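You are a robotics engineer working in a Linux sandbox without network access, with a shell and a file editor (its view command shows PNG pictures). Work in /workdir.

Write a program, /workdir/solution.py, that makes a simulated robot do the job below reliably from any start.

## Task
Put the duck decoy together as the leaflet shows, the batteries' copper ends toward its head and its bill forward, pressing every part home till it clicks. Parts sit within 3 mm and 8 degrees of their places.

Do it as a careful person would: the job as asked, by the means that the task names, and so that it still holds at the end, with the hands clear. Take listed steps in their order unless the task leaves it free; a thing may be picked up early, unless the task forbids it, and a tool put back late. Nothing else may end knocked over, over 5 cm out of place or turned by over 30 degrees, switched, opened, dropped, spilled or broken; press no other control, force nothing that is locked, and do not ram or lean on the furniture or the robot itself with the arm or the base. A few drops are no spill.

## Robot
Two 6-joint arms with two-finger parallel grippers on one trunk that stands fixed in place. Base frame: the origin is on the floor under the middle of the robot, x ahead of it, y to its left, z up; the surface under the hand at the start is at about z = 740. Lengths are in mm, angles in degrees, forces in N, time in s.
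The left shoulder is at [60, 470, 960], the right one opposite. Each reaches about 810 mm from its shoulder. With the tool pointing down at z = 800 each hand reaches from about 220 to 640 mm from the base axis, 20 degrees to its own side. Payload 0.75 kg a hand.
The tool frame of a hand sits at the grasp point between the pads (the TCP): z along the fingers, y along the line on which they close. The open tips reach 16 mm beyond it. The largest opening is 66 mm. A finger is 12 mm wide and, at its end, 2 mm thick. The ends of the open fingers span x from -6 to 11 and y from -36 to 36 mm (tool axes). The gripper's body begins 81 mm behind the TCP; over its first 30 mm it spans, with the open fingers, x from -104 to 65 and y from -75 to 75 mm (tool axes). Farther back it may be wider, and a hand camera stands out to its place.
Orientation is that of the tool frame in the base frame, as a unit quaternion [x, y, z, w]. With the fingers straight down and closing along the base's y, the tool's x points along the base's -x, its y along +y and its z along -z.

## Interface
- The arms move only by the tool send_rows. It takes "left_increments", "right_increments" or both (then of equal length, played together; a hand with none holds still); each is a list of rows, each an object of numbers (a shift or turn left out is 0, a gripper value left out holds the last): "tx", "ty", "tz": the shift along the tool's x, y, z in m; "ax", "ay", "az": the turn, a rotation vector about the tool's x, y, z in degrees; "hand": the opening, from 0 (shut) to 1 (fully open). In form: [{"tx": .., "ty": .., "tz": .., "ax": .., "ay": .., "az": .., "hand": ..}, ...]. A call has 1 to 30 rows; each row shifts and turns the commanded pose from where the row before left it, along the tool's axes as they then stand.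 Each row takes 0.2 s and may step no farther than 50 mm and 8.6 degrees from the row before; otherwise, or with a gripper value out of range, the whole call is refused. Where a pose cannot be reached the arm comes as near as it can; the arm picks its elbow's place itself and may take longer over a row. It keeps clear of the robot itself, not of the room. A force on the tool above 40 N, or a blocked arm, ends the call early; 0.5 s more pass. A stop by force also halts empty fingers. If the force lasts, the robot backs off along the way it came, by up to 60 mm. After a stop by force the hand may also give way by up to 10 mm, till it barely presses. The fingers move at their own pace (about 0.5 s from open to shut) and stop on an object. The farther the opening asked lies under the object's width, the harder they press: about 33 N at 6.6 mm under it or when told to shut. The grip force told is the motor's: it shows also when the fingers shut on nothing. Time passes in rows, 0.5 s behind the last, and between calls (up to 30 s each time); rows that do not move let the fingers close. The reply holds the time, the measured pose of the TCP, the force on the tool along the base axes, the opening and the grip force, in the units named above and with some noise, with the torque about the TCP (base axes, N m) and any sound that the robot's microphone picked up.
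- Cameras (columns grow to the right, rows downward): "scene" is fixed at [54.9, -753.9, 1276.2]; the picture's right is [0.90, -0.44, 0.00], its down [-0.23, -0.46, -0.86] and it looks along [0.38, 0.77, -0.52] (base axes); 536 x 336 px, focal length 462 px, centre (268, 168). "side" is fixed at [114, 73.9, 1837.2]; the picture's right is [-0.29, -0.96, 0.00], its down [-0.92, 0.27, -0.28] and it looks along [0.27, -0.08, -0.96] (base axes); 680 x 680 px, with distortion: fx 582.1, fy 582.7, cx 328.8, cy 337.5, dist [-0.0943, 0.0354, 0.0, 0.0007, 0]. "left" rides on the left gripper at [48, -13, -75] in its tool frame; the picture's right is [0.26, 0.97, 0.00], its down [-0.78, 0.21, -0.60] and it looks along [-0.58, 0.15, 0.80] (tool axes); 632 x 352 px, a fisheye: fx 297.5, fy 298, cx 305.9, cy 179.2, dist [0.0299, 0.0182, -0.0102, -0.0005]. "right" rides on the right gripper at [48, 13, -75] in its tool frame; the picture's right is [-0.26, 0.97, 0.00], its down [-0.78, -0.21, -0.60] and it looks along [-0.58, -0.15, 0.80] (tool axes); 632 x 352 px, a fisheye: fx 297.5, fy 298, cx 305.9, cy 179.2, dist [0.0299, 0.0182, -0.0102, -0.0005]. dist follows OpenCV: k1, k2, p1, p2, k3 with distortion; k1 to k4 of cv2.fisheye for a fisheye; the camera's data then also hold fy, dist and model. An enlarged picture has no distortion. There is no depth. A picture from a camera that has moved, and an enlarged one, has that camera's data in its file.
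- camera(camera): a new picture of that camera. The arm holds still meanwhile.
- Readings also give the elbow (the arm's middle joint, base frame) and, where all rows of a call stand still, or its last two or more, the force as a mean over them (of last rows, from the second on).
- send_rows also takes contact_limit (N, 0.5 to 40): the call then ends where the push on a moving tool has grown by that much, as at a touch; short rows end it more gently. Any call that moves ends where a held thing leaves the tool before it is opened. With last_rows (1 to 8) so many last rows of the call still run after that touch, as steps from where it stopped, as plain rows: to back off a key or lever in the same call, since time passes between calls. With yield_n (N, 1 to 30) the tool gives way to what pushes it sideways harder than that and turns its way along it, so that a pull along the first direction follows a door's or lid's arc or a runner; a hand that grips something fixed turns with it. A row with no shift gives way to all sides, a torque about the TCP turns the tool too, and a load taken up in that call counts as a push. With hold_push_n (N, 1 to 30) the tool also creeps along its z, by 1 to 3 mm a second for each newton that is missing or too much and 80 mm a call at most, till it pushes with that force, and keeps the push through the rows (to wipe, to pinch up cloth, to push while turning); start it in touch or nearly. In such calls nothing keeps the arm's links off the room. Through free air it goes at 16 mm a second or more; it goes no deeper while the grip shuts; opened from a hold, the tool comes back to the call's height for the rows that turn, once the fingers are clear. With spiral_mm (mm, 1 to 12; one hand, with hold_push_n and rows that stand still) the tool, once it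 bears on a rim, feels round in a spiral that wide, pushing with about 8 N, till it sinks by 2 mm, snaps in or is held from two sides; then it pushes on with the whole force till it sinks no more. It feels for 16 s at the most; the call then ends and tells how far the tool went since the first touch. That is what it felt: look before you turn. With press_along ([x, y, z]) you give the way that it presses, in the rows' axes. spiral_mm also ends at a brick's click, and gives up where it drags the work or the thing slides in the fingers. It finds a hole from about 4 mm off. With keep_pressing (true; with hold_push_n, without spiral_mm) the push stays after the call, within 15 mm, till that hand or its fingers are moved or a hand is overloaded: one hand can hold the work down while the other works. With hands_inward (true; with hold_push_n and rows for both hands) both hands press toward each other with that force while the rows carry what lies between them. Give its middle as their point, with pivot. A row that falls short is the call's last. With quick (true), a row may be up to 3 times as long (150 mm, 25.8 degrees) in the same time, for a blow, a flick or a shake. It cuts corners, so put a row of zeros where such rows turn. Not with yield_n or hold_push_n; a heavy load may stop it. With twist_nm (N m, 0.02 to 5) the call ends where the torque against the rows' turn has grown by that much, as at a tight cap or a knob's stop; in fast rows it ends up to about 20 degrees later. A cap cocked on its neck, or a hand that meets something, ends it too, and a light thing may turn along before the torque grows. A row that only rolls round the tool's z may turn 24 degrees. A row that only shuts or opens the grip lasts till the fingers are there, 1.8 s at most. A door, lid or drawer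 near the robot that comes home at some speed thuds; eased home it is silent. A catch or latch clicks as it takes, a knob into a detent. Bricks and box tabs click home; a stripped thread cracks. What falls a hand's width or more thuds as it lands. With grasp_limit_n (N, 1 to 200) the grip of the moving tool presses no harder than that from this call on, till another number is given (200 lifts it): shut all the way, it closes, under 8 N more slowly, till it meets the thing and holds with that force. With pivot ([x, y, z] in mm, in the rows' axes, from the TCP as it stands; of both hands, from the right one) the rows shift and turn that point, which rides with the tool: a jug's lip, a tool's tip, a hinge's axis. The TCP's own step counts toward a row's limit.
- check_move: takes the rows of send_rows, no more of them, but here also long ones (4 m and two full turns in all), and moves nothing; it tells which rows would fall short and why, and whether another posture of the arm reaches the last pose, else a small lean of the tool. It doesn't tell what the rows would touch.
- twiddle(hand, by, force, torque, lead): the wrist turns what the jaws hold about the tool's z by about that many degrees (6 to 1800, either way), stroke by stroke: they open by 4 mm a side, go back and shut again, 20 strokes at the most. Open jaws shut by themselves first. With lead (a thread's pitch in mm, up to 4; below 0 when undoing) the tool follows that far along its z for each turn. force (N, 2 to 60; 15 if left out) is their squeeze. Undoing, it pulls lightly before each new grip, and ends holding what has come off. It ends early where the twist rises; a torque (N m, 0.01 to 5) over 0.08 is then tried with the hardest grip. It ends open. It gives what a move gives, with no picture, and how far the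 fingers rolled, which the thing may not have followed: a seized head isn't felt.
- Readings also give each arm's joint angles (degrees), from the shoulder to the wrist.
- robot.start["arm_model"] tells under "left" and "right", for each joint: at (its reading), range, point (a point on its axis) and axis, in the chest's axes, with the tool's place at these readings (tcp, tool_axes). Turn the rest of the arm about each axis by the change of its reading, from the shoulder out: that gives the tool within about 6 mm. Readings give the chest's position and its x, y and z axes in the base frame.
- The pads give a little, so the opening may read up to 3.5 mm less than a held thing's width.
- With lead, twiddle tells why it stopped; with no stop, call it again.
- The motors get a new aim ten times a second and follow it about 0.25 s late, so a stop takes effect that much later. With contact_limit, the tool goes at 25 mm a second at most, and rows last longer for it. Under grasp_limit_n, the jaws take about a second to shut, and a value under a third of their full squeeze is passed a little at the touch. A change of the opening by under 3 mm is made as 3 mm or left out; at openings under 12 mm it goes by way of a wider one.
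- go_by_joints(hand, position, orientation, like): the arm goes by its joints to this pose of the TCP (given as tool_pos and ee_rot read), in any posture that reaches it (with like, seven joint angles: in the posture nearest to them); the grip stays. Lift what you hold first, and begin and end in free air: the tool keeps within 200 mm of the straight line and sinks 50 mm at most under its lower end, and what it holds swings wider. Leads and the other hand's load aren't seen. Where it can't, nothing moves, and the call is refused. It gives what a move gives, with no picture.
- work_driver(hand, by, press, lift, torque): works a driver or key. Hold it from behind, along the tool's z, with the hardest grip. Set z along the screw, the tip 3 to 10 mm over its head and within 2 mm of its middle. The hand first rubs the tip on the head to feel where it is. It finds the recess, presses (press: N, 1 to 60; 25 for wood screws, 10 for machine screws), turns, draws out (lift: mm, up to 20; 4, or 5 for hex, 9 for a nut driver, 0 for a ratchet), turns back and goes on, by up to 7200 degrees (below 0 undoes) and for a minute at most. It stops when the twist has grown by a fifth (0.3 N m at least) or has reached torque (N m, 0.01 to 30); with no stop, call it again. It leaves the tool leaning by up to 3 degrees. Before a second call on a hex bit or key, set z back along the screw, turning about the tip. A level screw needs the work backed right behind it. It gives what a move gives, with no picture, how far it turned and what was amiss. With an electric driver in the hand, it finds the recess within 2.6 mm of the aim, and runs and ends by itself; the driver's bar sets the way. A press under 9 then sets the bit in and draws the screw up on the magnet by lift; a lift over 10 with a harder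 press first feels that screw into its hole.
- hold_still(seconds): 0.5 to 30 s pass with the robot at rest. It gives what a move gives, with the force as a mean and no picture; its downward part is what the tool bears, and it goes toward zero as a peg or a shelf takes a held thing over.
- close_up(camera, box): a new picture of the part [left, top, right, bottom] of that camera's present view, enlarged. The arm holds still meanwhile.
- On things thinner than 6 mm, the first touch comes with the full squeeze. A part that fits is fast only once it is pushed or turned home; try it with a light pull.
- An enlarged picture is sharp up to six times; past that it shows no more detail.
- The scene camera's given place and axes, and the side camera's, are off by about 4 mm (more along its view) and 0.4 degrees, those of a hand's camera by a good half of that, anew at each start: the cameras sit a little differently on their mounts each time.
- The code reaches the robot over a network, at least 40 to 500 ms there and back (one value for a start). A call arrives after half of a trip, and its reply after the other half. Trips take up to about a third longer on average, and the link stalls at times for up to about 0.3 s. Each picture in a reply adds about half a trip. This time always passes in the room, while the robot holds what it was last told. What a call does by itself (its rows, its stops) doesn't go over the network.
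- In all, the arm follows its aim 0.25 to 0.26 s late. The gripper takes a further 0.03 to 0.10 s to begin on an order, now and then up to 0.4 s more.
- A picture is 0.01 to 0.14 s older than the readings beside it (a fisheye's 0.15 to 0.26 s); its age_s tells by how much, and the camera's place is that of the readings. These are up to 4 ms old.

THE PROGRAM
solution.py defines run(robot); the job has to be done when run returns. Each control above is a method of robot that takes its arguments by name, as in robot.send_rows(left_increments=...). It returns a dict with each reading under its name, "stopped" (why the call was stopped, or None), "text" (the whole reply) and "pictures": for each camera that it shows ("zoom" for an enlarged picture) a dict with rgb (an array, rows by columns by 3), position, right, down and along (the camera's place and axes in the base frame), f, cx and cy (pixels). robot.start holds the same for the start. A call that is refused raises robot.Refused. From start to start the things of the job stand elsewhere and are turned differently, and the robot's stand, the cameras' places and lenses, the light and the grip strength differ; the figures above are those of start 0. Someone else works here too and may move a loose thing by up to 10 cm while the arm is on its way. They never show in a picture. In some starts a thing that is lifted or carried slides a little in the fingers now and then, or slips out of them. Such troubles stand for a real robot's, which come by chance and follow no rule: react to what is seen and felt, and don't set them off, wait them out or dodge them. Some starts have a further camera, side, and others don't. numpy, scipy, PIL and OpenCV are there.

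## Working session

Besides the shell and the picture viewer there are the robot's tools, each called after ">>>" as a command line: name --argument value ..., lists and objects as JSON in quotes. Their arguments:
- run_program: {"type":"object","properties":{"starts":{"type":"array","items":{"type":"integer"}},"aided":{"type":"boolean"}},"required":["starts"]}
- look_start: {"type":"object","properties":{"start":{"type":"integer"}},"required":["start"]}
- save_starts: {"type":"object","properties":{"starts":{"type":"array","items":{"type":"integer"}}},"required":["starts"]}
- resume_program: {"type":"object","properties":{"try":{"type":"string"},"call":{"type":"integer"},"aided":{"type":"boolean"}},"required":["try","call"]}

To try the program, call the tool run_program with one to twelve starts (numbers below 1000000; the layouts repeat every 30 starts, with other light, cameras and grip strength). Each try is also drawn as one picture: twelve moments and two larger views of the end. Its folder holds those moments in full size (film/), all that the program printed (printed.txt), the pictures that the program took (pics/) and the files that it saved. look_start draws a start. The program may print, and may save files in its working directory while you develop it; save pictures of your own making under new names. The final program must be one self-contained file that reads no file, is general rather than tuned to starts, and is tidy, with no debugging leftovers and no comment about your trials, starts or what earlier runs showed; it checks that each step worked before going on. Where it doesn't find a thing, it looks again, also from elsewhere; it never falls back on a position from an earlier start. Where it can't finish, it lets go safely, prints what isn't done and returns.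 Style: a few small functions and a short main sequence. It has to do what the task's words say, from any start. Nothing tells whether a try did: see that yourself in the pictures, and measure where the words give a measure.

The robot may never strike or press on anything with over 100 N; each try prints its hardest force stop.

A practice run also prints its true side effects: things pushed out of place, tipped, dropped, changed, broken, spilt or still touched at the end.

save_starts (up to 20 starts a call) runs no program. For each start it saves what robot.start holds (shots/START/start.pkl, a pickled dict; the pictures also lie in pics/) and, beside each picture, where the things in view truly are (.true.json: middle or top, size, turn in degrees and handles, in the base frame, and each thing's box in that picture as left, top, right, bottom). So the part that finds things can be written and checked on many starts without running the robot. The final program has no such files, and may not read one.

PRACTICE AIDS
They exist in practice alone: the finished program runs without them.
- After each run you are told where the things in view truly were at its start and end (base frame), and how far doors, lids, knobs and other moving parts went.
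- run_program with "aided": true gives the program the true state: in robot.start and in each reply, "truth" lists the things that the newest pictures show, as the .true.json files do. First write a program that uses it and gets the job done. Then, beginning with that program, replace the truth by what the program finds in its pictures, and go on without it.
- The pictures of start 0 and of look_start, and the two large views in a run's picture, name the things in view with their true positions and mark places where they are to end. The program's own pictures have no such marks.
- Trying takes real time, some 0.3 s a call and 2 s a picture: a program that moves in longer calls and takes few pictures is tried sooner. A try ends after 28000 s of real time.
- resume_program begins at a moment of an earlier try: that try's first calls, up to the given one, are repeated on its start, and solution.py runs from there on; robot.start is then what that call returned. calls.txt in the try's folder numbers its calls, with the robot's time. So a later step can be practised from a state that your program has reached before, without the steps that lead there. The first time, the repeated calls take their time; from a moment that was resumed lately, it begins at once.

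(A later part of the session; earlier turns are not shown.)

```bash
cd /workdir; python3 -c "
import json,glob,pickle,numpy as np
for s in range(30):
    d=pickle.load(open(f'shots/{s}/start.pkl','rb'))
    things={}
    print('== ',s,list(d['pictures'].keys()),d['left_tool_pos'],d['right_tool_pos'], d['pictures']['scene']['position'], d['pictures'].get('side',{}).get('position'), d['chest position'])
    for f in glob.glob(f'shots/{s}/pics/*.true.json'):
        for t in json.load(open(f))['things']:
            things[(t['name'],tuple(t['centre']))]=t
    for k,t in sorted(things.items()):
        print('   ',t['name'],t['centre'],t['size'],t['yaw'],t['tilt'],t['foot_top_z'], {a:b for a,b in t.items() if a not in ('name','centre','size','yaw','tilt','foot_top_z','box')})
"
```

```text
==  0 ['scene', 'right', 'left', 'side'] [287.1, 44.4, 1050.3] [323.0, -265.8, 1116.1] [  54.9 -753.9 1276.2] [ 114.    73.9 1837.2] [0.1, 0.0, 960.2]
    battery hatch [474.0, 384.0, 752.0] [150.0, 70.0, 25.0] 102.0 0 [740.0, 765.0] {}
    decoy battery [491.0, -312.0, 753.0] [50.0, 26.0, 26.0] -63.0 0 [740.0, 766.0] {}
    decoy battery [526.0, -184.0, 753.0] [50.0, 26.0, 26.0] 171.0 0 [740.0, 766.0] {}
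    decoy wing [316.0, -250.0, 759.0] [84.0, 16.0, 220.0] -180.0 90 [751.0, 767.0] {}
    decoy wing [316.0, 240.0, 759.0] [84.0, 16.0, 220.0] 0.0 90 [751.0, 768.0] {}
    duck head [422.0, -176.0, 759.0] [97.0, 39.0, 78.0] 92.0 87 [738.0, 780.0] {}
    remote receiver [406.0, 260.0, 747.0] [14.0, 26.0, 25.0] 93.0 90 [740.0, 754.0] {}
==  1 ['scene', 'right', 'left', 'side'] [309.2, 173.5, 1088.1] [328.0, -133.2, 1048.0] [ 539.3  454.4 1895.5] [   4.7   78.1 1895.5] [0.1, -0.1, 959.9]
    battery hatch [512.0, 514.0, 752.0] [150.0, 70.0, 25.0] -64.0 0 [740.0, 765.0] {}
    brown fuse [273.0, -465.0, 762.0] [9.0, 29.0, 34.0] 0.0 0 [745.0, 779.0] {}
    decoy battery [378.0, -117.0, 753.0] [50.0, 26.0, 26.0] 44.0 0 [740.0, 766.0] {}
    decoy battery [670.0, -229.0, 753.0] [50.0, 26.0, 26.0] -86.0 0 [740.0, 766.0] {}
    decoy wing [266.0, -100.0, 759.0] [84.0, 16.0, 220.0] -180.0 90 [751.0, 767.0] {}
    decoy wing [266.0, 390.0, 759.0] [84.0, 16.0, 220.0] 0.0 90 [751.0, 768.0] {}
    duck decoy leaflet [662.0, 152.0, 873.0] [420.0, 193.0, 265.0] -92.0 0 [740.0, 1005.0] {}
    duck head [513.0, -221.0, 758.0] [97.0, 39.0, 78.0] -58.0 92 [726.0, 791.0] {}
    green fuse [353.0, -465.0, 762.0] [9.0, 29.0, 34.0] 0.0 0 [745.0, 779.0] {}
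    orange fuse [393.0, -465.0, 762.0] [9.0, 29.0, 34.0] 0.0 0 [745.0, 779.0] {}
    red fuse [433.0, -465.0, 762.0] [9.0, 29.0, 34.0] 0.0 0 [745.0, 779.0] {}
    remote receiver [372.0, 288.0, 747.0] [14.0, 26.0, 25.0] 45.0 90 [740.0, 754.0] {}
    yellow fuse [313.0, -465.0, 762.0] [9.0, 29.0, 34.0] 0.0 0 [745.0, 779.0] {}
==  2 ['scene', 'right', 'left', 'side'] [263.2, 122.2, 1081.4] [271.4, -102.8, 1079.4] [ 166.  118. 1839.] [ 685.2  244.7 2178. ] [0.2, 0.1, 960.2]
    battery hatch [643.0, 450.0, 752.0] [150.0, 70.0, 25.0] 13.0 0 [740.0, 765.0] {}
    decoy battery [279.0, 31.0, 753.0] [50.0, 26.0, 26.0] -111.0 0 [740.0, 766.0] {}
    decoy battery [396.0, -138.0, 753.0] [50.0, 26.0, 26.0] 115.0 0 [740.0, 766.0] {}
    decoy wing [316.0, -150.0, 759.0] [84.0, 16.0, 220.0] 180.0 90 [751.0, 767.0] {}
    decoy wing [316.0, 340.0, 759.0] [84.0, 16.0, 220.0] 0.0 90 [751.0, 768.0] {}
    duck head [566.0, -150.0, 765.0] [97.0, 39.0, 78.0] -95.0 84 [732.0, 798.0] {}
    remote receiver [398.0, 250.0, 747.0] [14.0, 26.0, 25.0] 11.0 90 [740.0, 754.0] {}
==  3 ['scene', 'right', 'left', 'side'] [290.3, -7.4, 1006.6] [354.9, -412.1, 1032.1] [  63.  -150.8 1816.1] [ 705.1   11.3 2148.8] [-0.1, 0.0, 960.0]
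    battery hatch [539.0, 55.0, 752.0] [150.0, 70.0, 25.0] -109.0 0 [740.0, 765.0] {}
    brown fuse [323.0, -715.0, 762.0] [9.0, 29.0, 34.0] 0.0 0 [745.0, 779.0] {}
    decoy battery [476.0, -280.0, 753.0] [50.0, 26.0, 26.0] 156.0 0 [740.0, 766.0] {}
    decoy battery [492.0, -397.0, 753.0] [50.0, 26.0, 26.0] 21.0 0 [740.0, 766.0] {}
    decoy wing [316.0, -350.0, 759.0] [84.0, 16.0, 220.0] 180.0 90 [751.0, 767.0] {}
    decoy wing [316.0, 140.0, 759.0] [84.0, 16.0, 220.0] 0.0 90 [751.0, 768.0] {}
    duck head [427.0, -489.0, 759.0] [97.0, 39.0, 78.0] -78.0 87 [738.0, 780.0] {}
    green fuse [403.0, -715.0, 762.0] [9.0, 29.0, 34.0] 0.0 0 [745.0, 779.0] {}
    orange fuse [443.0, -715.0, 762.0] [9.0, 29.0, 34.0] 0.0 0 [745.0, 779.0] {}
    red fuse [483.0, -715.0, 762.0] [9.0, 29.0, 34.0] 0.0 0 [745.0, 779.0] {}
    remote receiver [489.0, 236.0, 747.0] [14.0, 26.0, 25.0] -126.0 90 [740.0, 754.0] {}
    white fuse [523.0, -715.0, 762.0] [9.0, 29.0, 34.0] 0.0 0 [745.0, 779.0] {}
    yellow fuse [363.0, -715.0, 762.0] [9.0, 29.0, 34.0] 0.0 0 [745.0, 779.0] {}
==  4 ['scene', 'right', 'left', 'side'] [395.8, 470.5, 1036.9] [311.3, -406.4, 1034.6] [  55.   243.4 1879.3] [ -71.6 -265.4 2201.6] [0.0, 0.1, 960.1]
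    battery hatch [442.0, 298.0, 752.0] [150.0, 70.0, 25.0] 59.0 0 [740.0, 765.0] {}
    blue fuse [563.0, -665.0, 762.0] [9.0, 29.0, 34.0] 0.0 0 [745.0, 779.0] {}
    brown fuse [323.0, -665.0, 762.0] [9.0, 29.0, 34.0] 0.0 0 [745.0, 779.0] {}
    chipped propeller [688.0, 515.0, 757.0] [184.0, 72.0, 34.0] -90.0 0 [740.0, 774.0] {}
    decoy battery [404.0, -386.0, 753.0] [50.0, 26.0, 26.0] -72.0 0 [740.0, 766.0] {}
    decoy battery [658.0, -395.0, 753.0] [50.0, 26.0, 26.0] 173.0 0 [740.0, 766.0] {}
    decoy wing [316.0, -300.0, 759.0] [84.0, 16.0, 220.0] 180.0 90 [751.0, 767.0] {}
    decoy wing [316.0, 190.0, 759.0] [84.0, 16.0, 220.0] 0.0 90 [751.0, 768.0] {}
    duck head [506.0, -373.0, 756.0] [97.0, 39.0, 78.0] 133.0 79 [718.0, 794.0] {}
    green fuse [403.0, -665.0, 762.0] [9.0, 29.0, 34.0] 0.0 0 [745.0, 779.0] {}
    orange fuse [443.0, -665.0, 762.0] [9.0, 29.0, 34.0] 0.0 0 [745.0, 779.0] {}
    red fuse [483.0, -665.0, 762.0] [9.0, 29.0, 34.0] 0.0 0 [745.0, 779.0] {}
    remote receiver [459.0, 99.0, 747.0] [14.0, 26.0, 25.0] -11.0 90 [740.0, 754.0] {}
    scrap tray [423.0, 583.0, 755.0] [250.0, 150.0, 30.0] -90.0 0 [740.0, 770.0] {}
    white fuse [523.0, -665.0, 762.0] [9.0, 29.0, 34.0] 0.0 0 [745.0, 779.0] {}
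    yellow fuse [363.0, -665.0, 762.0] [9.0, 29.0, 34.0] 0.0 0 [745.0, 779.0] {}
==  5 ['scene', 'right', 'left', 'side'] [289.5, -10.8, 1006.7] [359.5, -472.6, 1050.1] [ 133.2 -333.1 1813.8] [ 570.7  129.9 1813.8] [0.1, -0.1, 960.1]
    battery hatch [517.0, 312.0, 752.0] [150.0, 70.0, 25.0] 8.0 0 [740.0, 765.0] {}
    brown fuse [273.0, -665.0, 762.0] [9.0, 29.0, 34.0] 0.0 0 [745.0, 779.0] {}
    decoy battery [366.0, -272.0, 753.0] [50.0, 26.0, 26.0] 149.0 0 [740.0, 766.0] {}
    decoy battery [543.0, -347.0, 757.0] [50.0, 26.0, 26.0] 135.0 45 [735.0, 779.0] {}
    decoy wing [266.0, -300.0, 759.0] [84.0, 16.0, 220.0] 180.0 90 [751.0, 767.0] {}
    decoy wing [266.0, 190.0, 759.0] [84.0, 16.0, 220.0] 0.0 90 [751.0, 768.0] {}
    duck decoy leaflet [671.0, -19.0, 873.0] [420.0, 193.0, 265.0] -90.0 0 [740.0, 1005.0] {}
    duck head [383.0, -407.0, 759.0] [97.0, 39.0, 78.0] 102.0 87 [738.0, 780.0] {}
    green fuse [353.0, -665.0, 762.0] [9.0, 29.0, 34.0] 0.0 0 [745.0, 779.0] {}
    orange fuse [393.0, -665.0, 762.0] [9.0, 29.0, 34.0] 0.0 0 [745.0, 779.0] {}
    red fuse [433.0, -665.0, 762.0] [9.0, 29.0, 34.0] 0.0 0 [745.0, 779.0] {}
    remote receiver [440.0, 57.0, 747.0] [14.0, 26.0, 25.0] 54.0 90 [740.0, 754.0] {}
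    white fuse [473.0, -665.0, 762.0] [9.0, 29.0, 34.0] 0.0 0 [745.0, 779.0] {}
    yellow fuse [313.0, -665.0, 762.0] [9.0, 29.0, 34.0] 0.0 0 [745.0, 779.0] {}
==  6 ['scene', 'right', 'left', 'side'] [278.5, 82.8, 1062.4] [359.8, -213.7, 1045.8] [ 140.1  160.5 1812.4] [ 634.7   41.7 2151.8] [-0.0, 0.1, 960.1]
    battery hatch [480.0, 323.0, 752.0] [150.0, 70.0, 25.0] -116.0 0 [740.0, 765.0] {}
    brown fuse [323.0, -515.0, 762.0] [9.0, 29.0, 34.0] 0.0 0 [745.0, 779.0] {}
    decoy battery [407.0, -306.0, 753.0] [50.0, 26.0, 26.0] 170.0 0 [740.0, 766.0] {}
    decoy battery [480.0, -230.0, 753.0] [50.0, 26.0, 26.0] -135.0 0 [740.0, 766.0] {}
    decoy wing [316.0, -150.0, 759.0] [84.0, 16.0, 220.0] 180.0 90 [751.0, 767.0] {}
    decoy wing [316.0, 340.0, 759.0] [84.0, 16.0, 220.0] 0.0 90 [751.0, 768.0] {}
    duck head [473.0, -66.0, 759.0] [97.0, 39.0, 78.0] -29.0 87 [738.0, 780.0] {}
    green fuse [403.0, -515.0, 762.0] [9.0, 29.0, 34.0] 0.0 0 [745.0, 779.0] {}
    orange fuse [443.0, -515.0, 762.0] [9.0, 29.0, 34.0] 0.0 0 [745.0, 779.0] {}
    red fuse [483.0, -515.0, 762.0] [9.0, 29.0, 34.0] 0.0 0 [745.0, 779.0] {}
    remote receiver [506.0, 205.0, 747.0] [14.0, 26.0, 25.0] -143.0 90 [740.0, 754.0] {}
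    white fuse [523.0, -515.0, 762.0] [9.0, 29.0, 34.0] 0.0 0 [745.0, 779.0] {}
    yellow fuse [363.0, -515.0, 762.0] [9.0, 29.0, 34.0] 0.0 0 [745.0, 779.0] {}
==  7 ['scene', 'right', 'left', 'side'] [354.1, 13.9, 1006.7] [327.8, -260.5, 1108.1] [ 510.6   38.3 1901.4] [-325.   911.7 2235.7] [0.0, 0.0, 960.2]
    battery hatch [411.0, 168.0, 752.0] [150.0, 70.0, 25.0] -33.0 0 [740.0, 765.0] {}
    decoy battery [352.0, -177.0, 753.0] [50.0, 26.0, 26.0] 52.0 0 [740.0, 766.0] {}
    decoy battery [597.0, -403.0, 753.0] [50.0, 26.0, 26.0] 68.0 47 [735.0, 772.0] {}
    decoy wing [266.0, -250.0, 759.0] [84.0, 16.0, 220.0] -180.0 90 [751.0, 767.0] {}
    decoy wing [266.0, 240.0, 759.0] [84.0, 16.0, 220.0] 0.0 90 [751.0, 768.0] {}
    duck decoy leaflet [627.0, 78.0, 873.0] [420.0, 193.0, 265.0] -84.0 0 [740.0, 1005.0] {}
    duck head [377.0, -336.0, 759.0] [97.0, 39.0, 78.0] 21.0 87 [738.0, 780.0] {}
    remote receiver [397.0, 303.0, 747.0] [14.0, 26.0, 25.0] -10.0 90 [740.0, 754.0] {}
==  8 ['scene', 'right', 'left', 'side'] [337.2, 107.8, 1008.1] [364.6, -203.9, 1009.2] [ 765.5 -718.8 1308.6] [ 138.5   77.7 1804.8] [0.0, 0.1, 960.3]
    battery hatch [521.0, 309.0, 752.0] [150.0, 70.0, 25.0] -11.0 0 [740.0, 765.0] {}
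    decoy battery [321.0, -146.0, 753.0] [50.0, 26.0, 26.0] -23.0 0 [740.0, 766.0] {}
    decoy battery [434.0, -357.0, 753.0] [50.0, 26.0, 26.0] -53.0 0 [740.0, 766.0] {}
    decoy wing [316.0, -300.0, 759.0] [84.0, 16.0, 220.0] 180.0 90 [751.0, 767.0] {}
    decoy wing [316.0, 190.0, 759.0] [84.0, 16.0, 220.0] 0.0 90 [751.0, 768.0] {}
    duck decoy leaflet [727.0, -55.0, 873.0] [420.0, 193.0, 265.0] -90.0 0 [740.0, 1005.0] {}
    duck head [533.0, 74.0, 759.0] [97.0, 39.0, 78.0] -156.0 87 [738.0, 780.0] {}
    remote receiver [481.0, 183.0, 747.0] [14.0, 26.0, 25.0] 179.0 90 [740.0, 754.0] {}
==  9 ['scene', 'right', 'left', 'side'] [312.7, 166.9, 1078.1] [328.4, -132.2, 1043.7] [ 173.4  120.  1909.2] [ 675.5   98.1 2250.5] [-0.1, 0.1, 959.9]
    battery hatch [510.0, 268.0, 752.0] [150.0, 70.0, 25.0] 4.0 0 [740.0, 765.0] {}
    decoy battery [466.0, -182.0, 753.0] [50.0, 26.0, 26.0] -156.0 0 [740.0, 766.0] {}
    decoy battery [676.0, -298.0, 753.0] [50.0, 26.0, 26.0] -57.0 0 [740.0, 766.0] {}
    decoy wing [316.0, -150.0, 759.0] [84.0, 16.0, 220.0] -180.0 90 [751.0, 767.0] {}
    decoy wing [316.0, 340.0, 759.0] [84.0, 16.0, 220.0] 0.0 90 [751.0, 768.0] {}
    duck head [456.0, -46.0, 759.0] [97.0, 39.0, 78.0] -36.0 87 [738.0, 780.0] {}
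    remote receiver [647.0, 351.0, 747.0] [14.0, 26.0, 25.0] 177.0 90 [740.0, 754.0] {}
==  10 ['scene', 'right', 'left', 'side'] [335.8, 110.6, 1032.7] [329.6, -129.7, 1032.9] [ 627.8  268.1 1854.1] [  -4.3  172.6 2184.7] [-0.2, 0.1, 960.0]
    battery hatch [480.0, 395.0, 752.0] [150.0, 70.0, 25.0] -34.0 0 [740.0, 765.0] {}
    decoy battery [432.0, -179.0, 753.0] [50.0, 26.0, 26.0] -60.0 0 [740.0, 766.0] {}
    decoy battery [689.0, -205.0, 753.0] [50.0, 26.0, 26.0] -32.0 0 [740.0, 766.0] {}
    decoy wing [316.0, -150.0, 759.0] [84.0, 16.0, 220.0] -180.0 90 [751.0, 767.0] {}
    decoy wing [316.0, 340.0, 759.0] [84.0, 16.0, 220.0] 0.0 90 [751.0, 768.0] {}
    duck decoy leaflet [695.0, 85.0, 873.0] [420.0, 193.0, 265.0] -82.0 0 [740.0, 1005.0] {}
    duck head [440.0, -69.0, 759.0] [97.0, 39.0, 78.0] 89.0 87 [738.0, 780.0] {}
    remote receiver [454.0, 217.0, 747.0] [14.0, 26.0, 25.0] 111.0 90 [740.0, 754.0] {}
==  11 ['scene', 'right', 'left', 'side'] [423.0, 236.5, 1008.4] [321.3, -148.8, 1009.4] [-127.5    7.5 1504.1] [ 198.9  164.4 1858.1] [0.1, -0.1, 959.9]
    battery hatch [398.0, 491.0, 752.0] [150.0, 70.0, 25.0] 80.0 0 [740.0, 765.0] {}
    blue fuse [513.0, -465.0, 762.0] [9.0, 29.0, 34.0] 0.0 0 [745.0, 779.0] {}
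    brown fuse [273.0, -465.0, 762.0] [9.0, 29.0, 34.0] 0.0 0 [745.0, 779.0] {}
    decoy battery [418.0, -200.0, 753.0] [50.0, 26.0, 26.0] 119.0 0 [740.0, 766.0] {}
    decoy battery [588.0, -109.0, 753.0] [50.0, 26.0, 26.0] -115.0 0 [740.0, 766.0] {}
    decoy wing [266.0, -100.0, 759.0] [84.0, 16.0, 220.0] 180.0 90 [751.0, 767.0] {}
    decoy wing [266.0, 390.0, 759.0] [84.0, 16.0, 220.0] 0.0 90 [751.0, 768.0] {}
    duck decoy leaflet [642.0, 184.0, 873.0] [420.0, 193.0, 265.0] -86.0 0 [740.0, 1005.0] {}
    duck head [426.0, -74.0, 759.0] [97.0, 39.0, 78.0] -134.0 87 [738.0, 780.0] {}
    green fuse [353.0, -465.0, 762.0] [9.0, 29.0, 34.0] 0.0 0 [745.0, 779.0] {}
    orange fuse [393.0, -465.0, 762.0] [9.0, 29.0, 34.0] 0.0 0 [745.0, 779.0] {}
    red fuse [433.0, -465.0, 762.0] [9.0, 29.0, 34.0] 0.0 0 [745.0, 779.0] {}
    remote receiver [466.0, 261.0, 747.0] [14.0, 26.0, 25.0] 160.0 90 [740.0, 754.0] {}
    white fuse [473.0, -465.0, 762.0] [9.0, 29.0, 34.0] 0.0 0 [745.0, 779.0] {}
    yellow fuse [313.0, -465.0, 762.0] [9.0, 29.0, 34.0] 0.0 0 [745.0, 779.0] {}
==  12 ['scene', 'right', 'left', 'side'] [282.6, 66.2, 1051.9] [299.6, -189.1, 1097.6] [  -9.8  847.7 1275.7] [ 202.9  321.8 1839.1] [0.1, 0.1, 960.1]
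    battery hatch [604.0, 374.0, 752.0] [150.0, 70.0, 25.0] 150.0 0 [740.0, 765.0] {}
    decoy battery [381.0, 23.0, 753.0] [50.0, 26.0, 26.0] 99.0 0 [740.0, 766.0] {}
    decoy battery [554.0, -208.0, 753.0] [50.0, 26.0, 26.0] -10.0 0 [740.0, 766.0] {}
    decoy wing [416.0, -150.0, 759.0] [84.0, 16.0, 220.0] -180.0 90 [751.0, 767.0] {}
    decoy wing [416.0, 340.0, 759.0] [84.0, 16.0, 220.0] 0.0 90 [751.0, 768.0] {}
    duck head [657.0, -252.0, 759.0] [97.0, 39.0, 78.0] 25.0 89 [739.0, 779.0] {}
    remote receiver [391.0, 135.0, 747.0] [14.0, 26.0, 25.0] -61.0 90 [740.0, 754.0] {}
==  13 ['scene', 'right', 'left', 'side'] [322.2, 147.7, 1055.5] [264.7, -118.8, 1081.6] [ 157.6  262.1 1843.8] [ 717.9  131.7 2179.8] [-0.0, 0.2, 960.0]
    battery hatch [588.0, 428.0, 752.0] [150.0, 70.0, 25.0] 62.0 0 [740.0, 765.0] {}
    decoy battery [327.0, 24.0, 753.0] [50.0, 26.0, 26.0] -70.0 0 [740.0, 766.0] {}
    decoy battery [446.0, -292.0, 753.0] [50.0, 26.0, 26.0] -96.0 0 [740.0, 766.0] {}
    decoy wing [316.0, -150.0, 759.0] [84.0, 16.0, 220.0] 180.0 90 [751.0, 767.0] {}
    decoy wing [316.0, 340.0, 759.0] [84.0, 16.0, 220.0] 0.0 90 [751.0, 768.0] {}
    duck head [485.0, -88.0, 759.0] [97.0, 39.0, 78.0] -39.0 87 [738.0, 780.0] {}
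    remote receiver [398.0, 261.0, 747.0] [14.0, 26.0, 25.0] -145.0 90 [740.0, 754.0] {}
==  14 ['scene', 'right', 'left', 'side'] [327.4, 136.1, 1043.2] [336.2, -109.9, 1008.7] [ 154.3  230.3 1818.2] [ 246.9 -278.4 2137.7] [-0.1, 0.0, 959.9]
    battery hatch [496.0, 254.0, 752.0] [150.0, 70.0, 25.0] -137.0 0 [740.0, 765.0] {}
    decoy battery [464.0, -83.0, 753.0] [50.0, 26.0, 26.0] -101.0 0 [740.0, 766.0] {}
    decoy battery [529.0, -147.0, 756.0] [50.0, 26.0, 26.0] -167.0 6 [740.0, 772.0] {}
    decoy wing [316.0, -150.0, 759.0] [84.0, 16.0, 220.0] 180.0 90 [751.0, 767.0] {}
    decoy wing [316.0, 340.0, 759.0] [84.0, 16.0, 220.0] 0.0 90 [751.0, 768.0] {}
    duck decoy leaflet [707.0, 153.0, 873.0] [420.0, 193.0, 265.0] -88.0 0 [740.0, 1005.0] {}
    duck head [451.0, -200.0, 759.0] [97.0, 39.0, 78.0] -58.0 87 [738.0, 780.0] {}
    remote receiver [567.0, 422.0, 747.0] [14.0, 26.0, 25.0] 78.0 90 [740.0, 754.0] {}
==  15 ['scene', 'right', 'left', 'side'] [289.7, -15.8, 1007.1] [342.2, -345.3, 1097.6] [   -3.1 -1017.3  1172.9] [  -8.9 -238.9 2230.3] [0.0, -0.1, 960.1]
    battery hatch [455.0, 143.0, 752.0] [150.0, 70.0, 25.0] 10.0 0 [740.0, 765.0] {}
    decoy battery [445.0, -464.0, 753.0] [50.0, 26.0, 26.0] 82.0 0 [740.0, 766.0] {}
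    decoy battery [690.0, -505.0, 753.0] [50.0, 26.0, 26.0] -39.0 0 [740.0, 766.0] {}
    decoy wing [316.0, -400.0, 759.0] [84.0, 16.0, 220.0] 180.0 90 [751.0, 767.0] {}
    decoy wing [316.0, 90.0, 759.0] [84.0, 16.0, 220.0] 0.0 90 [751.0, 768.0] {}
    duck decoy leaflet [678.0, -108.0, 873.0] [420.0, 193.0, 265.0] -82.0 0 [740.0, 1005.0] {}
    duck head [428.0, -318.0, 759.0] [97.0, 39.0, 78.0] 72.0 87 [738.0, 780.0] {}
    remote receiver [534.0, 255.0, 747.0] [14.0, 26.0, 25.0] 95.0 90 [740.0, 754.0] {}
==  16 ['scene', 'right', 'left', 'side'] [401.8, 232.4, 1009.1] [344.6, -82.2, 1008.5] [-105.4  279.7 2087.2] [ 521.1 -382.8 2087.1] [0.0, 0.3, 960.0]
    battery hatch [546.0, 245.0, 752.0] [150.0, 70.0, 25.0] 90.0 0 [740.0, 765.0] {}
    decoy battery [465.0, -277.0, 753.0] [50.0, 26.0, 26.0] 171.0 0 [740.0, 766.0] {}
    decoy battery [521.0, -116.0, 753.0] [50.0, 26.0, 26.0] -110.0 0 [740.0, 766.0] {}
    decoy wing [316.0, -150.0, 759.0] [84.0, 16.0, 220.0] 180.0 90 [751.0, 767.0] {}
    decoy wing [316.0, 340.0, 759.0] [84.0, 16.0, 220.0] 0.0 90 [751.0, 768.0] {}
    duck decoy leaflet [723.0, 44.0, 873.0] [420.0, 193.0, 265.0] -89.0 0 [740.0, 1005.0] {}
    duck head [434.0, 232.0, 759.0] [97.0, 39.0, 78.0] -131.0 87 [738.0, 780.0] {}
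    remote receiver [584.0, 372.0, 747.0] [14.0, 26.0, 25.0] -95.0 90 [740.0, 754.0] {}
==  17 ['scene', 'right', 'left', 'side'] [289.1, 25.2, 1034.8] [298.8, -292.7, 1109.7] [ 158.1  -74.1 1852.1] [ 611.4 -270.3 2192.9] [0.2, 0.1, 960.1]
    battery hatch [511.0, 45.0, 752.0] [150.0, 70.0, 25.0] -3.0 0 [740.0, 765.0] {}
    decoy battery [432.0, -332.0, 753.0] [50.0, 26.0, 26.0] 177.0 0 [740.0, 766.0] {}
    decoy battery [467.0, -270.0, 753.0] [50.0, 26.0, 26.0] 16.0 0 [740.0, 766.0] {}
    decoy wing [316.0, -350.0, 759.0] [84.0, 16.0, 220.0] -180.0 90 [751.0, 767.0] {}
    decoy wing [316.0, 140.0, 759.0] [84.0, 16.0, 220.0] 0.0 90 [751.0, 768.0] {}
    duck head [577.0, -412.0, 763.0] [97.0, 39.0, 78.0] 65.0 85 [735.0, 792.0] {}
    remote receiver [649.0, 207.0, 747.0] [14.0, 26.0, 25.0] -144.0 90 [740.0, 754.0] {}
==  18 ['scene', 'right', 'left', 'side'] [289.9, -9.9, 1035.7] [296.0, -366.4, 1102.3] [ 106.2 -139.  1858.9] [ 787.6  516.9 1443.7] [-0.1, -0.1, 959.9]
    battery hatch [452.0, 71.0, 752.0] [150.0, 70.0, 25.0] 72.0 0 [740.0, 765.0] {}
    decoy battery [364.0, -470.0, 753.0] [50.0, 26.0, 26.0] 172.0 0 [740.0, 766.0] {}
    decoy battery [422.0, -384.0, 753.0] [50.0, 26.0, 26.0] 18.0 0 [740.0, 766.0] {}
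    decoy wing [266.0, -350.0, 759.0] [84.0, 16.0, 220.0] 180.0 90 [751.0, 767.0] {}
    decoy wing [266.0, 140.0, 759.0] [84.0, 16.0, 220.0] 0.0 90 [751.0, 768.0] {}
    duck decoy leaflet [677.0, -105.0, 873.0] [420.0, 193.0, 265.0] -90.0 0 [740.0, 1005.0] {}
    duck head [422.0, -267.0, 759.0] [97.0, 39.0, 78.0] -61.0 87 [738.0, 780.0] {}
    remote receiver [515.0, 275.0, 747.0] [14.0, 26.0, 25.0] -99.0 90 [740.0, 754.0] {}
==  19 ['scene', 'right', 'left', 'side'] [295.0, 197.4, 1127.1] [341.7, -90.7, 1007.8] [ 565.7  -23.4 1931.9] [ 128.1  916.3 1529.8] [0.1, -0.0, 959.8]
    battery hatch [655.0, 461.0, 752.0] [150.0, 70.0, 25.0] -109.0 0 [740.0, 765.0] {}
    decoy battery [431.0, -54.0, 753.0] [50.0, 26.0, 26.0] 123.0 0 [740.0, 766.0] {}
    decoy battery [719.0, -239.0, 753.0] [50.0, 26.0, 26.0] 31.0 0 [740.0, 766.0] {}
    decoy wing [316.0, -150.0, 759.0] [84.0, 16.0, 220.0] 180.0 90 [751.0, 767.0] {}
    decoy wing [316.0, 340.0, 759.0] [84.0, 16.0, 220.0] 0.0 90 [751.0, 768.0] {}
    duck head [518.0, 218.0, 759.0] [97.0, 39.0, 78.0] -159.0 87 [738.0, 780.0] {}
    remote receiver [540.0, 383.0, 747.0] [14.0, 26.0, 25.0] 166.0 90 [740.0, 754.0] {}
==  20 ['scene', 'right', 'left', 'side'] [280.0, 76.1, 1048.6] [328.3, -133.1, 1008.8] [ -65.7  130.4 2191.2] [ 411.3  349.  1860. ] [-0.0, 0.1, 960.1]
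    battery hatch [473.0, 239.0, 752.0] [150.0, 70.0, 25.0] -157.0 0 [740.0, 765.0] {}
    brown fuse [323.0, -515.0, 762.0] [9.0, 29.0, 34.0] 0.0 0 [745.0, 779.0] {}
    decoy battery [418.0, -139.0, 753.0] [50.0, 26.0, 26.0] -29.0 0 [740.0, 766.0] {}
    decoy battery [604.0, -201.0, 755.0] [50.0, 26.0, 26.0] -170.0 5 [740.0, 771.0] {}
    decoy wing [316.0, -150.0, 759.0] [84.0, 16.0, 220.0] -180.0 90 [751.0, 767.0] {}
    decoy wing [316.0, 340.0, 759.0] [84.0, 16.0, 220.0] 0.0 90 [751.0, 768.0] {}
    duck head [554.0, -308.0, 759.0] [97.0, 39.0, 78.0] -163.0 87 [738.0, 780.0] {}
    remote receiver [536.0, 409.0, 747.0] [14.0, 26.0, 25.0] -88.0 90 [740.0, 754.0] {}
==  21 ['scene', 'right', 'left', 'side'] [342.1, 240.5, 1085.0] [351.3, -46.1, 1007.9] [ 181.8  492.4 1871.1] [ 505.9  -73.  1864. ] [-0.1, 0.1, 959.9]
    battery hatch [549.0, 631.0, 752.0] [150.0, 70.0, 25.0] 110.0 0 [740.0, 765.0] {}
    brown fuse [373.0, -365.0, 762.0] [9.0, 29.0, 34.0] 0.0 0 [745.0, 779.0] {}
    decoy battery [517.0, 140.0, 753.0] [50.0, 26.0, 26.0] 3.0 0 [740.0, 766.0] {}
    decoy battery [541.0, 8.0, 753.0] [50.0, 26.0, 26.0] -156.0 0 [740.0, 766.0] {}
    decoy wing [366.0, 0.0, 759.0] [84.0, 16.0, 220.0] -180.0 90 [751.0, 767.0] {}
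    decoy wing [366.0, 490.0, 759.0] [84.0, 16.0, 220.0] 0.0 90 [751.0, 768.0] {}
    duck head [518.0, -150.0, 759.0] [97.0, 39.0, 78.0] -135.0 87 [738.0, 780.0] {}
    green fuse [453.0, -365.0, 762.0] [9.0, 29.0, 34.0] 0.0 0 [745.0, 779.0] {}
    orange fuse [493.0, -365.0, 762.0] [9.0, 29.0, 34.0] 0.0 0 [745.0, 779.0] {}
    red fuse [533.0, -365.0, 762.0] [9.0, 29.0, 34.0] 0.0 0 [745.0, 779.0] {}
    remote receiver [532.0, 369.0, 747.0] [14.0, 26.0, 25.0] 93.0 90 [740.0, 754.0] {}
    yellow fuse [413.0, -365.0, 762.0] [9.0, 29.0, 34.0] 0.0 0 [745.0, 779.0] {}
==  22 ['scene', 'right', 'left', 'side'] [349.7, 52.3, 1007.1] [319.1, -270.4, 1121.8] [ -28.7 -156.8 2191. ] [ 661.9 -276.  1860.8] [0.1, -0.1, 959.9]
    battery hatch [510.0, 80.0, 752.0] [150.0, 70.0, 25.0] 153.0 0 [740.0, 765.0] {}
    decoy battery [455.0, -165.0, 753.0] [50.0, 26.0, 26.0] 174.0 0 [740.0, 766.0] {}
    decoy battery [670.0, -449.0, 753.0] [50.0, 26.0, 26.0] -77.0 0 [740.0, 766.0] {}
    decoy wing [366.0, -300.0, 759.0] [84.0, 16.0, 220.0] -180.0 90 [751.0, 767.0] {}
    decoy wing [366.0, 190.0, 759.0] [84.0, 16.0, 220.0] 0.0 90 [751.0, 768.0] {}
    duck decoy leaflet [750.0, 4.0, 873.0] [420.0, 193.0, 265.0] -86.0 0 [740.0, 1005.0] {}
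    duck head [500.0, -405.0, 759.0] [97.0, 39.0, 78.0] -179.0 87 [738.0, 780.0] {}
    remote receiver [584.0, 237.0, 747.0] [14.0, 26.0, 25.0] -170.0 90 [740.0, 754.0] {}
==  23 ['scene', 'right', 'left', 'side'] [329.4, 131.0, 1039.9] [315.9, -160.3, 1067.3] [ 648.5  237.1 1892.9] [ -11.2  256.3 2205.1] [-0.2, -0.1, 960.0]
    battery hatch [690.0, 477.0, 752.0] [150.0, 70.0, 25.0] -103.0 0 [740.0, 765.0] {}
    decoy battery [432.0, -103.0, 753.0] [50.0, 26.0, 26.0] 114.0 0 [740.0, 766.0] {}
    decoy battery [721.0, -198.0, 753.0] [50.0, 26.0, 26.0] -153.0 0 [740.0, 766.0] {}
    decoy wing [316.0, -150.0, 759.0] [84.0, 16.0, 220.0] 180.0 90 [751.0, 767.0] {}
    decoy wing [316.0, 340.0, 759.0] [84.0, 16.0, 220.0] 0.0 90 [751.0, 768.0] {}
    duck decoy leaflet [699.0, 114.0, 873.0] [420.0, 193.0, 265.0] -86.0 0 [740.0, 1005.0] {}
    duck head [444.0, -269.0, 759.0] [97.0, 39.0, 78.0] -21.0 87 [738.0, 780.0] {}
    remote receiver [500.0, 302.0, 747.0] [14.0, 26.0, 25.0] 27.0 90 [740.0, 754.0] {}
==  24 ['scene', 'right', 'left', 'side'] [329.7, 129.3, 1009.0] [325.3, -139.9, 1009.0] [-238.2 -555.5 1308.1] [ 145.8  181.1 1884. ] [0.2, 0.0, 959.9]
    battery hatch [490.0, 283.0, 752.0] [150.0, 70.0, 25.0] -155.0 0 [740.0, 765.0] {}
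    brown fuse [323.0, -515.0, 762.0] [9.0, 29.0, 34.0] 0.0 0 [745.0, 779.0] {}
    decoy battery [478.0, -223.0, 753.0] [50.0, 26.0, 26.0] 47.0 0 [740.0, 766.0] {}
    decoy battery [612.0, -112.0, 753.0] [50.0, 26.0, 26.0] -60.0 176 [739.0, 767.0] {}
    decoy wing [316.0, -150.0, 759.0] [84.0, 16.0, 220.0] -180.0 90 [751.0, 767.0] {}
    decoy wing [316.0, 340.0, 759.0] [84.0, 16.0, 220.0] 0.0 90 [751.0, 768.0] {}
    duck decoy leaflet [727.0, 95.0, 873.0] [420.0, 193.0, 265.0] -90.0 0 [740.0, 1005.0] {}
    duck head [684.0, -238.0, 759.0] [97.0, 39.0, 78.0] -177.0 87 [738.0, 780.0] {}
    green fuse [403.0, -515.0, 762.0] [9.0, 29.0, 34.0] 0.0 0 [745.0, 779.0] {}
    remote receiver [394.0, 397.0, 747.0] [14.0, 26.0, 25.0] -91.0 90 [740.0, 754.0] {}
    yellow fuse [363.0, -515.0, 762.0] [9.0, 29.0, 34.0] 0.0 0 [745.0, 779.0] {}
==  25 ['scene', 'right', 'left', 'side'] [350.3, 49.1, 1007.0] [357.0, -317.5, 1097.7] [  63.3  -60.9 1831.1] [ 749.2 -127.8 2162.9] [-0.0, -0.1, 960.2]
    battery hatch [397.0, 160.0, 752.0] [150.0, 70.0, 25.0] -106.0 0 [740.0, 765.0] {}
    decoy battery [429.0, -329.0, 753.0] [50.0, 26.0, 26.0] 165.0 0 [740.0, 766.0] {}
    decoy battery [578.0, -368.0, 753.0] [50.0, 26.0, 26.0] 77.0 0 [740.0, 766.0] {}
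    decoy wing [266.0, -250.0, 759.0] [84.0, 16.0, 220.0] 180.0 90 [751.0, 767.0] {}
    decoy wing [266.0, 240.0, 759.0] [84.0, 16.0, 220.0] 0.0 90 [751.0, 768.0] {}
    duck decoy leaflet [668.0, -58.0, 873.0] [420.0, 193.0, 265.0] -91.0 0 [740.0, 1005.0] {}
    duck head [389.0, -183.0, 759.0] [97.0, 39.0, 78.0] 45.0 87 [738.0, 780.0] {}
    green fuse [353.0, -615.0, 762.0] [9.0, 29.0, 34.0] 0.0 0 [745.0, 779.0] {}
    orange fuse [393.0, -615.0, 762.0] [9.0, 29.0, 34.0] 0.0 0 [745.0, 779.0] {}
    remote receiver [679.0, 262.0, 747.0] [14.0, 26.0, 25.0] 139.0 90 [740.0, 754.0] {}
    yellow fuse [313.0, -615.0, 762.0] [9.0, 29.0, 34.0] 0.0 0 [745.0, 779.0] {}
==  26 ['scene', 'right', 'left', 'side'] [372.4, 190.8, 1009.2] [280.1, -75.4, 1076.4] [ 446.9  221.  2178.6] [ -15.1 -314.1 1651.8] [0.1, -0.1, 960.1]
    battery hatch [426.0, 342.0, 752.0] [150.0, 70.0, 25.0] 78.0 0 [740.0, 765.0] {}
    decoy battery [366.0, -177.0, 753.0] [50.0, 26.0, 26.0] 126.0 0 [740.0, 766.0] {}
    decoy battery [446.0, -203.0, 753.0] [50.0, 26.0, 26.0] -1.0 0 [740.0, 766.0] {}
    decoy wing [266.0, -100.0, 759.0] [84.0, 16.0, 220.0] 180.0 90 [751.0, 767.0] {}
    decoy wing [266.0, 390.0, 759.0] [84.0, 16.0, 220.0] 0.0 90 [751.0, 768.0] {}
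    duck decoy leaflet [665.0, 128.0, 873.0] [420.0, 193.0, 265.0] -90.0 0 [740.0, 1005.0] {}
    duck head [407.0, -6.0, 759.0] [97.0, 39.0, 78.0] -88.0 87 [738.0, 780.0] {}
    remote receiver [519.0, 359.0, 747.0] [14.0, 26.0, 25.0] 126.0 90 [740.0, 754.0] {}
==  27 ['scene', 'right', 'left', 'side'] [281.9, 67.9, 1081.2] [369.0, -195.9, 1032.5] [ 141.7 -202.4 1783.4] [ 610.   237.5 2116. ] [-0.0, -0.1, 960.1]
    battery hatch [441.0, 181.0, 752.0] [150.0, 70.0, 25.0] 145.0 0 [740.0, 765.0] {}
    decoy battery [357.0, -323.0, 753.0] [50.0, 26.0, 26.0] -51.0 0 [740.0, 766.0] {}
    decoy battery [380.0, -97.0, 753.0] [50.0, 26.0, 26.0] 99.0 0 [740.0, 766.0] {}
    decoy wing [266.0, -200.0, 759.0] [84.0, 16.0, 220.0] 180.0 90 [751.0, 767.0] {}
    decoy wing [266.0, 290.0, 759.0] [84.0, 16.0, 220.0] 0.0 90 [751.0, 768.0] {}
    duck decoy leaflet [669.0, 24.0, 873.0] [420.0, 193.0, 265.0] -90.0 0 [740.0, 1005.0] {}
    duck head [410.0, -200.0, 759.0] [97.0, 39.0, 78.0] 21.0 87 [738.0, 780.0] {}
    remote receiver [507.0, 291.0, 747.0] [14.0, 26.0, 25.0] 2.0 90 [740.0, 754.0] {}
==  28 ['scene', 'right', 'left', 'side'] [396.6, 237.4, 1038.2] [348.2, -62.4, 1007.6] [ 571.6  285.7 2173.5] [-275.  1181.6 2141.2] [0.2, 0.1, 960.0]
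    battery hatch [459.0, 574.0, 752.0] [150.0, 70.0, 25.0] 35.0 0 [740.0, 765.0] {}
    brown fuse [323.0, -415.0, 762.0] [9.0, 29.0, 34.0] 0.0 0 [745.0, 779.0] {}
    decoy battery [477.0, -49.0, 753.0] [50.0, 26.0, 26.0] 89.0 0 [740.0, 766.0] {}
    decoy battery [621.0, 10.0, 753.0] [50.0, 26.0, 26.0] 132.0 0 [740.0, 766.0] {}
    decoy wing [316.0, -50.0, 759.0] [84.0, 16.0, 220.0] 180.0 90 [751.0, 767.0] {}
    decoy wing [316.0, 440.0, 759.0] [84.0, 16.0, 220.0] 0.0 90 [751.0, 768.0] {}
    duck decoy leaflet [710.0, 293.0, 873.0] [420.0, 193.0, 265.0] -89.0 0 [740.0, 1005.0] {}
    duck head [439.0, 39.0, 759.0] [97.0, 39.0, 78.0] 177.0 87 [738.0, 780.0] {}
    green fuse [403.0, -415.0, 762.0] [9.0, 29.0, 34.0] 0.0 0 [745.0, 779.0] {}
    orange fuse [443.0, -415.0, 762.0] [9.0, 29.0, 34.0] 0.0 0 [745.0, 779.0] {}
    remote receiver [565.0, 272.0, 747.0] [14.0, 26.0, 25.0] 76.0 90 [740.0, 754.0] {}
    yellow fuse [363.0, -415.0, 762.0] [9.0, 29.0, 34.0] 0.0 0 [745.0, 779.0] {}
==  29 ['scene', 'right', 'left', 'side'] [339.2, 101.8, 1008.7] [311.4, -731.6, 998.9] [ -15.8 -122.4 1966.1] [ 602.3 -276.3 1966.1] [-0.1, 0.0, 960.1]
    battery hatch [449.0, 196.0, 752.0] [150.0, 70.0, 25.0] -14.0 0 [740.0, 765.0] {}
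    blue fuse [513.0, -565.0, 762.0] [9.0, 29.0, 34.0] 0.0 0 [745.0, 779.0] {}
    brown fuse [273.0, -565.0, 762.0] [9.0, 29.0, 34.0] 0.0 0 [745.0, 779.0] {}
    decoy battery [395.0, -127.0, 753.0] [50.0, 26.0, 26.0] 167.0 0 [740.0, 766.0] {}
    decoy battery [576.0, -238.0, 753.0] [50.0, 26.0, 26.0] 179.0 0 [740.0, 766.0] {}
    decoy wing [266.0, -200.0, 759.0] [84.0, 16.0, 220.0] -180.0 90 [751.0, 767.0] {}
    decoy wing [266.0, 290.0, 759.0] [84.0, 16.0, 220.0] 0.0 90 [751.0, 768.0] {}
    duck decoy leaflet [668.0, 17.0, 873.0] [420.0, 193.0, 265.0] -90.0 0 [740.0, 1005.0] {}
    duck head [489.0, -273.0, 767.0] [97.0, 39.0, 78.0] -158.0 94 [742.0, 791.0] {}
    fuse block lid [500.0, -770.0, 767.0] [236.0, 116.0, 55.0] -90.0 0 [740.0, 795.0] {}
    green fuse [353.0, -565.0, 762.0] [9.0, 29.0, 34.0] 0.0 0 [745.0, 779.0] {}
    orange fuse [393.0, -565.0, 762.0] [9.0, 29.0, 34.0] 0.0 0 [745.0, 779.0] {}
    red fuse [433.0, -565.0, 762.0] [9.0, 29.0, 34.0] 0.0 0 [745.0, 779.0] {}
    remote receiver [354.0, 429.0, 747.0] [14.0, 26.0, 25.0] 48.0 90 [740.0, 754.0] {}
    white fuse [473.0, -565.0, 762.0] [9.0, 29.0, 34.0] 0.0 0 [745.0, 779.0] {}
    yellow fuse [313.0, -565.0, 762.0] [9.0, 29.0, 34.0] 0.0 0 [745.0, 779.0] {}
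```

```bash
cd /workdir; mkdir -p w; python3 -c "
import cv2,numpy as np
ims=[cv2.imread(f'shots/{s}/pics/000_scene.png') for s in range(30)]
print([i.shape for i in ims])
for k in range(0,30,12):
    sub=[cv2.resize(i,(536,336)) for i in ims[k:k+12]]
    while len(sub)<12: sub.append(np.zeros_like(sub[0]))
    cv2.imwrite(f'w/scene{k}.png',np.vstack([np.hstack(sub[i:i+3]) for i in range(0,12,3)]))
"
```

```text
[(336, 536, 3), (336, 536, 3), (336, 536, 3), (336, 536, 3), (336, 536, 3), (336, 536, 3), (336, 536, 3), (336, 536, 3), (336, 536, 3), (336, 536, 3), (336, 536, 3), (336, 536, 3), (336, 536, 3), (336, 536, 3), (336, 536, 3), (336, 536, 3), (336, 536, 3), (336, 536, 3), (336, 536, 3), (336, 536, 3), (336, 536, 3), (336, 536, 3), (336, 536, 3), (336, 536, 3), (336, 536, 3), (336, 536, 3), (336, 536, 3), (336, 536, 3), (336, 536, 3), (336, 536, 3)]
```

View /workdir/w/scene0.png

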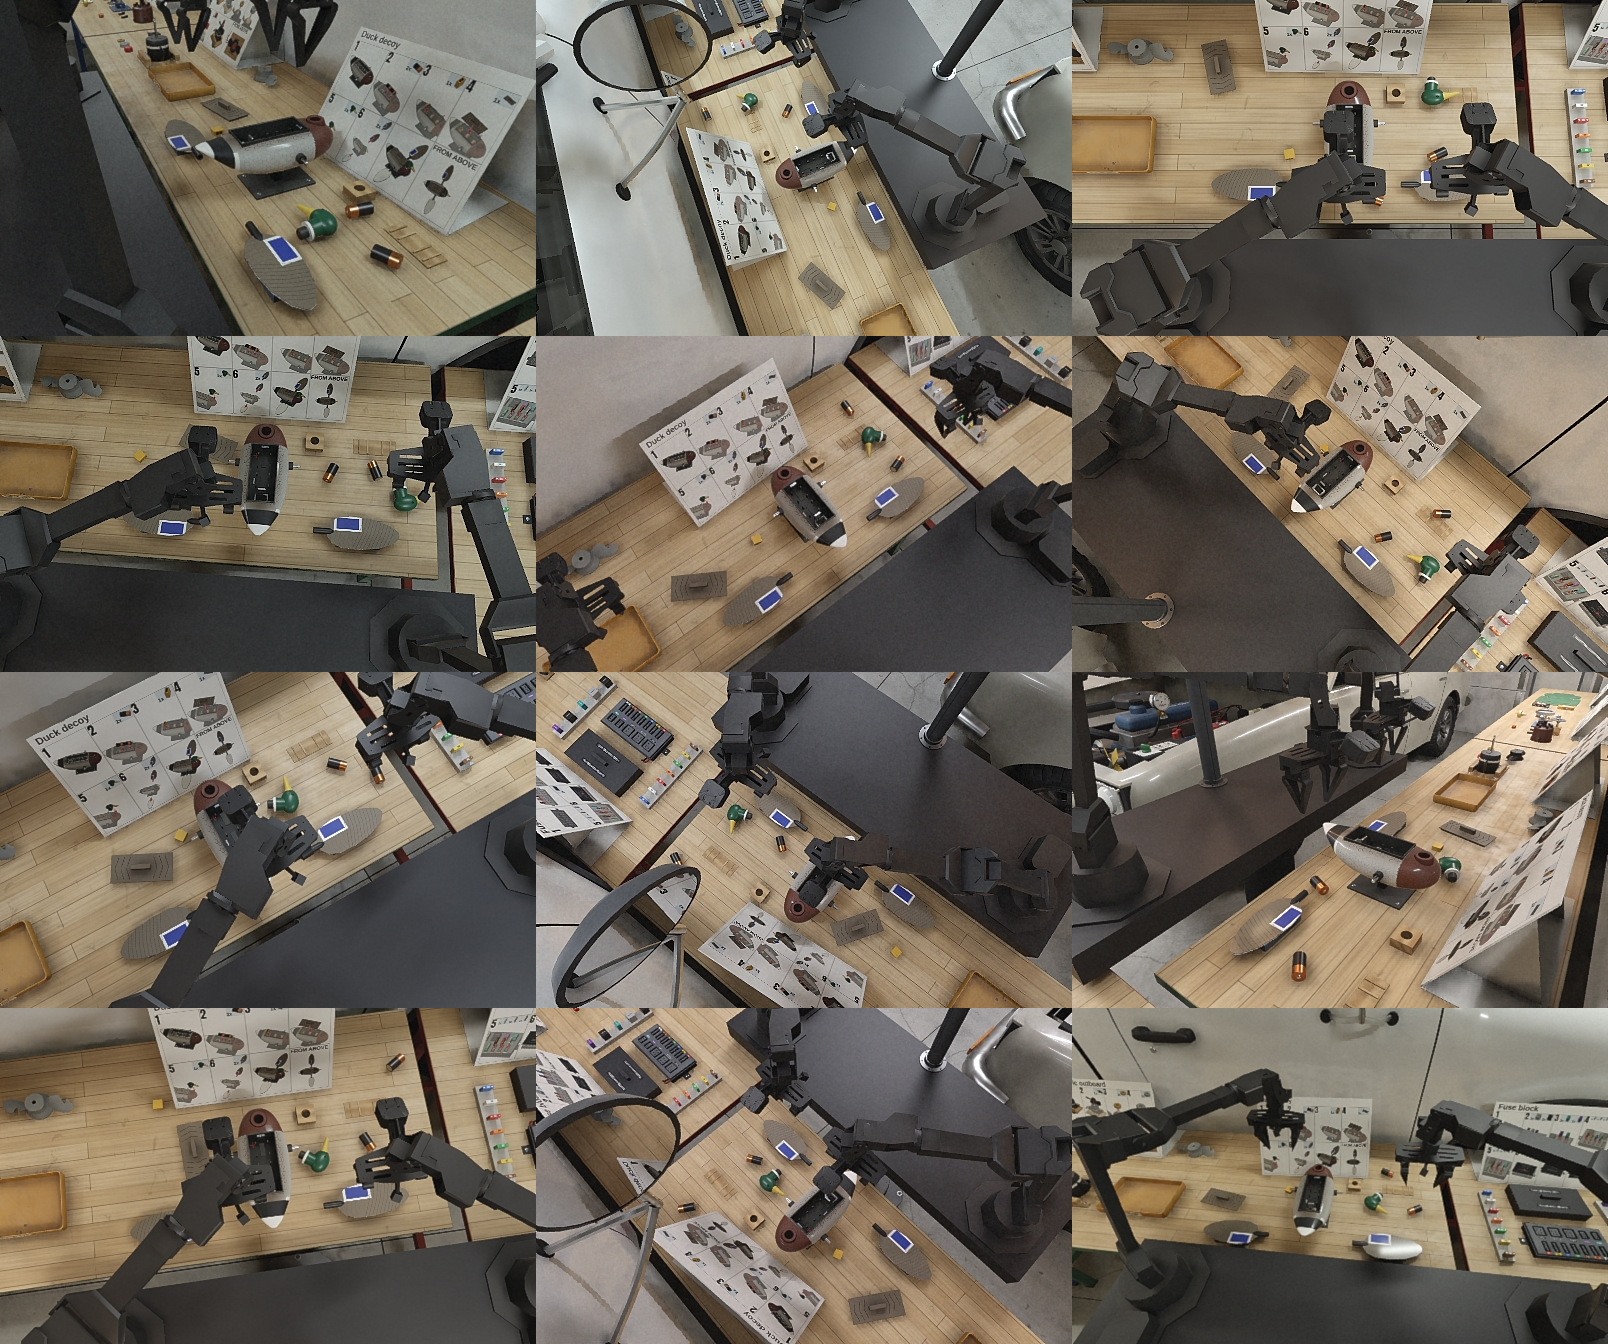

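```bash
cd /workdir; python3 -c "
import cv2,numpy as np
ims=[cv2.imread(f'shots/{s}/pics/000_side.png') for s in range(30)]
print([i.shape for i in ims])
for k in range(0,30,6):
    sub=[cv2.resize(i,(600,600)) for i in ims[k:k+6]]
    cv2.imwrite(f'w/side{k}.png',np.vstack([np.hstack(sub[i:i+3]) for i in range(0,6,3)]))
"
```

```text
[(680, 680, 3), (680, 680, 3), (680, 680, 3), (680, 680, 3), (680, 680, 3), (680, 680, 3), (680, 680, 3), (680, 680, 3), (680, 680, 3), (680, 680, 3), (680, 680, 3), (680, 680, 3), (680, 680, 3), (680, 680, 3), (680, 680, 3), (680, 680, 3), (680, 680, 3), (680, 680, 3), (680, 680, 3), (680, 680, 3), (680, 680, 3), (680, 680, 3), (680, 680, 3), (680, 680, 3), (680, 680, 3), (680, 680, 3), (680, 680, 3), (680, 680, 3), (680, 680, 3), (680, 680, 3)]
```

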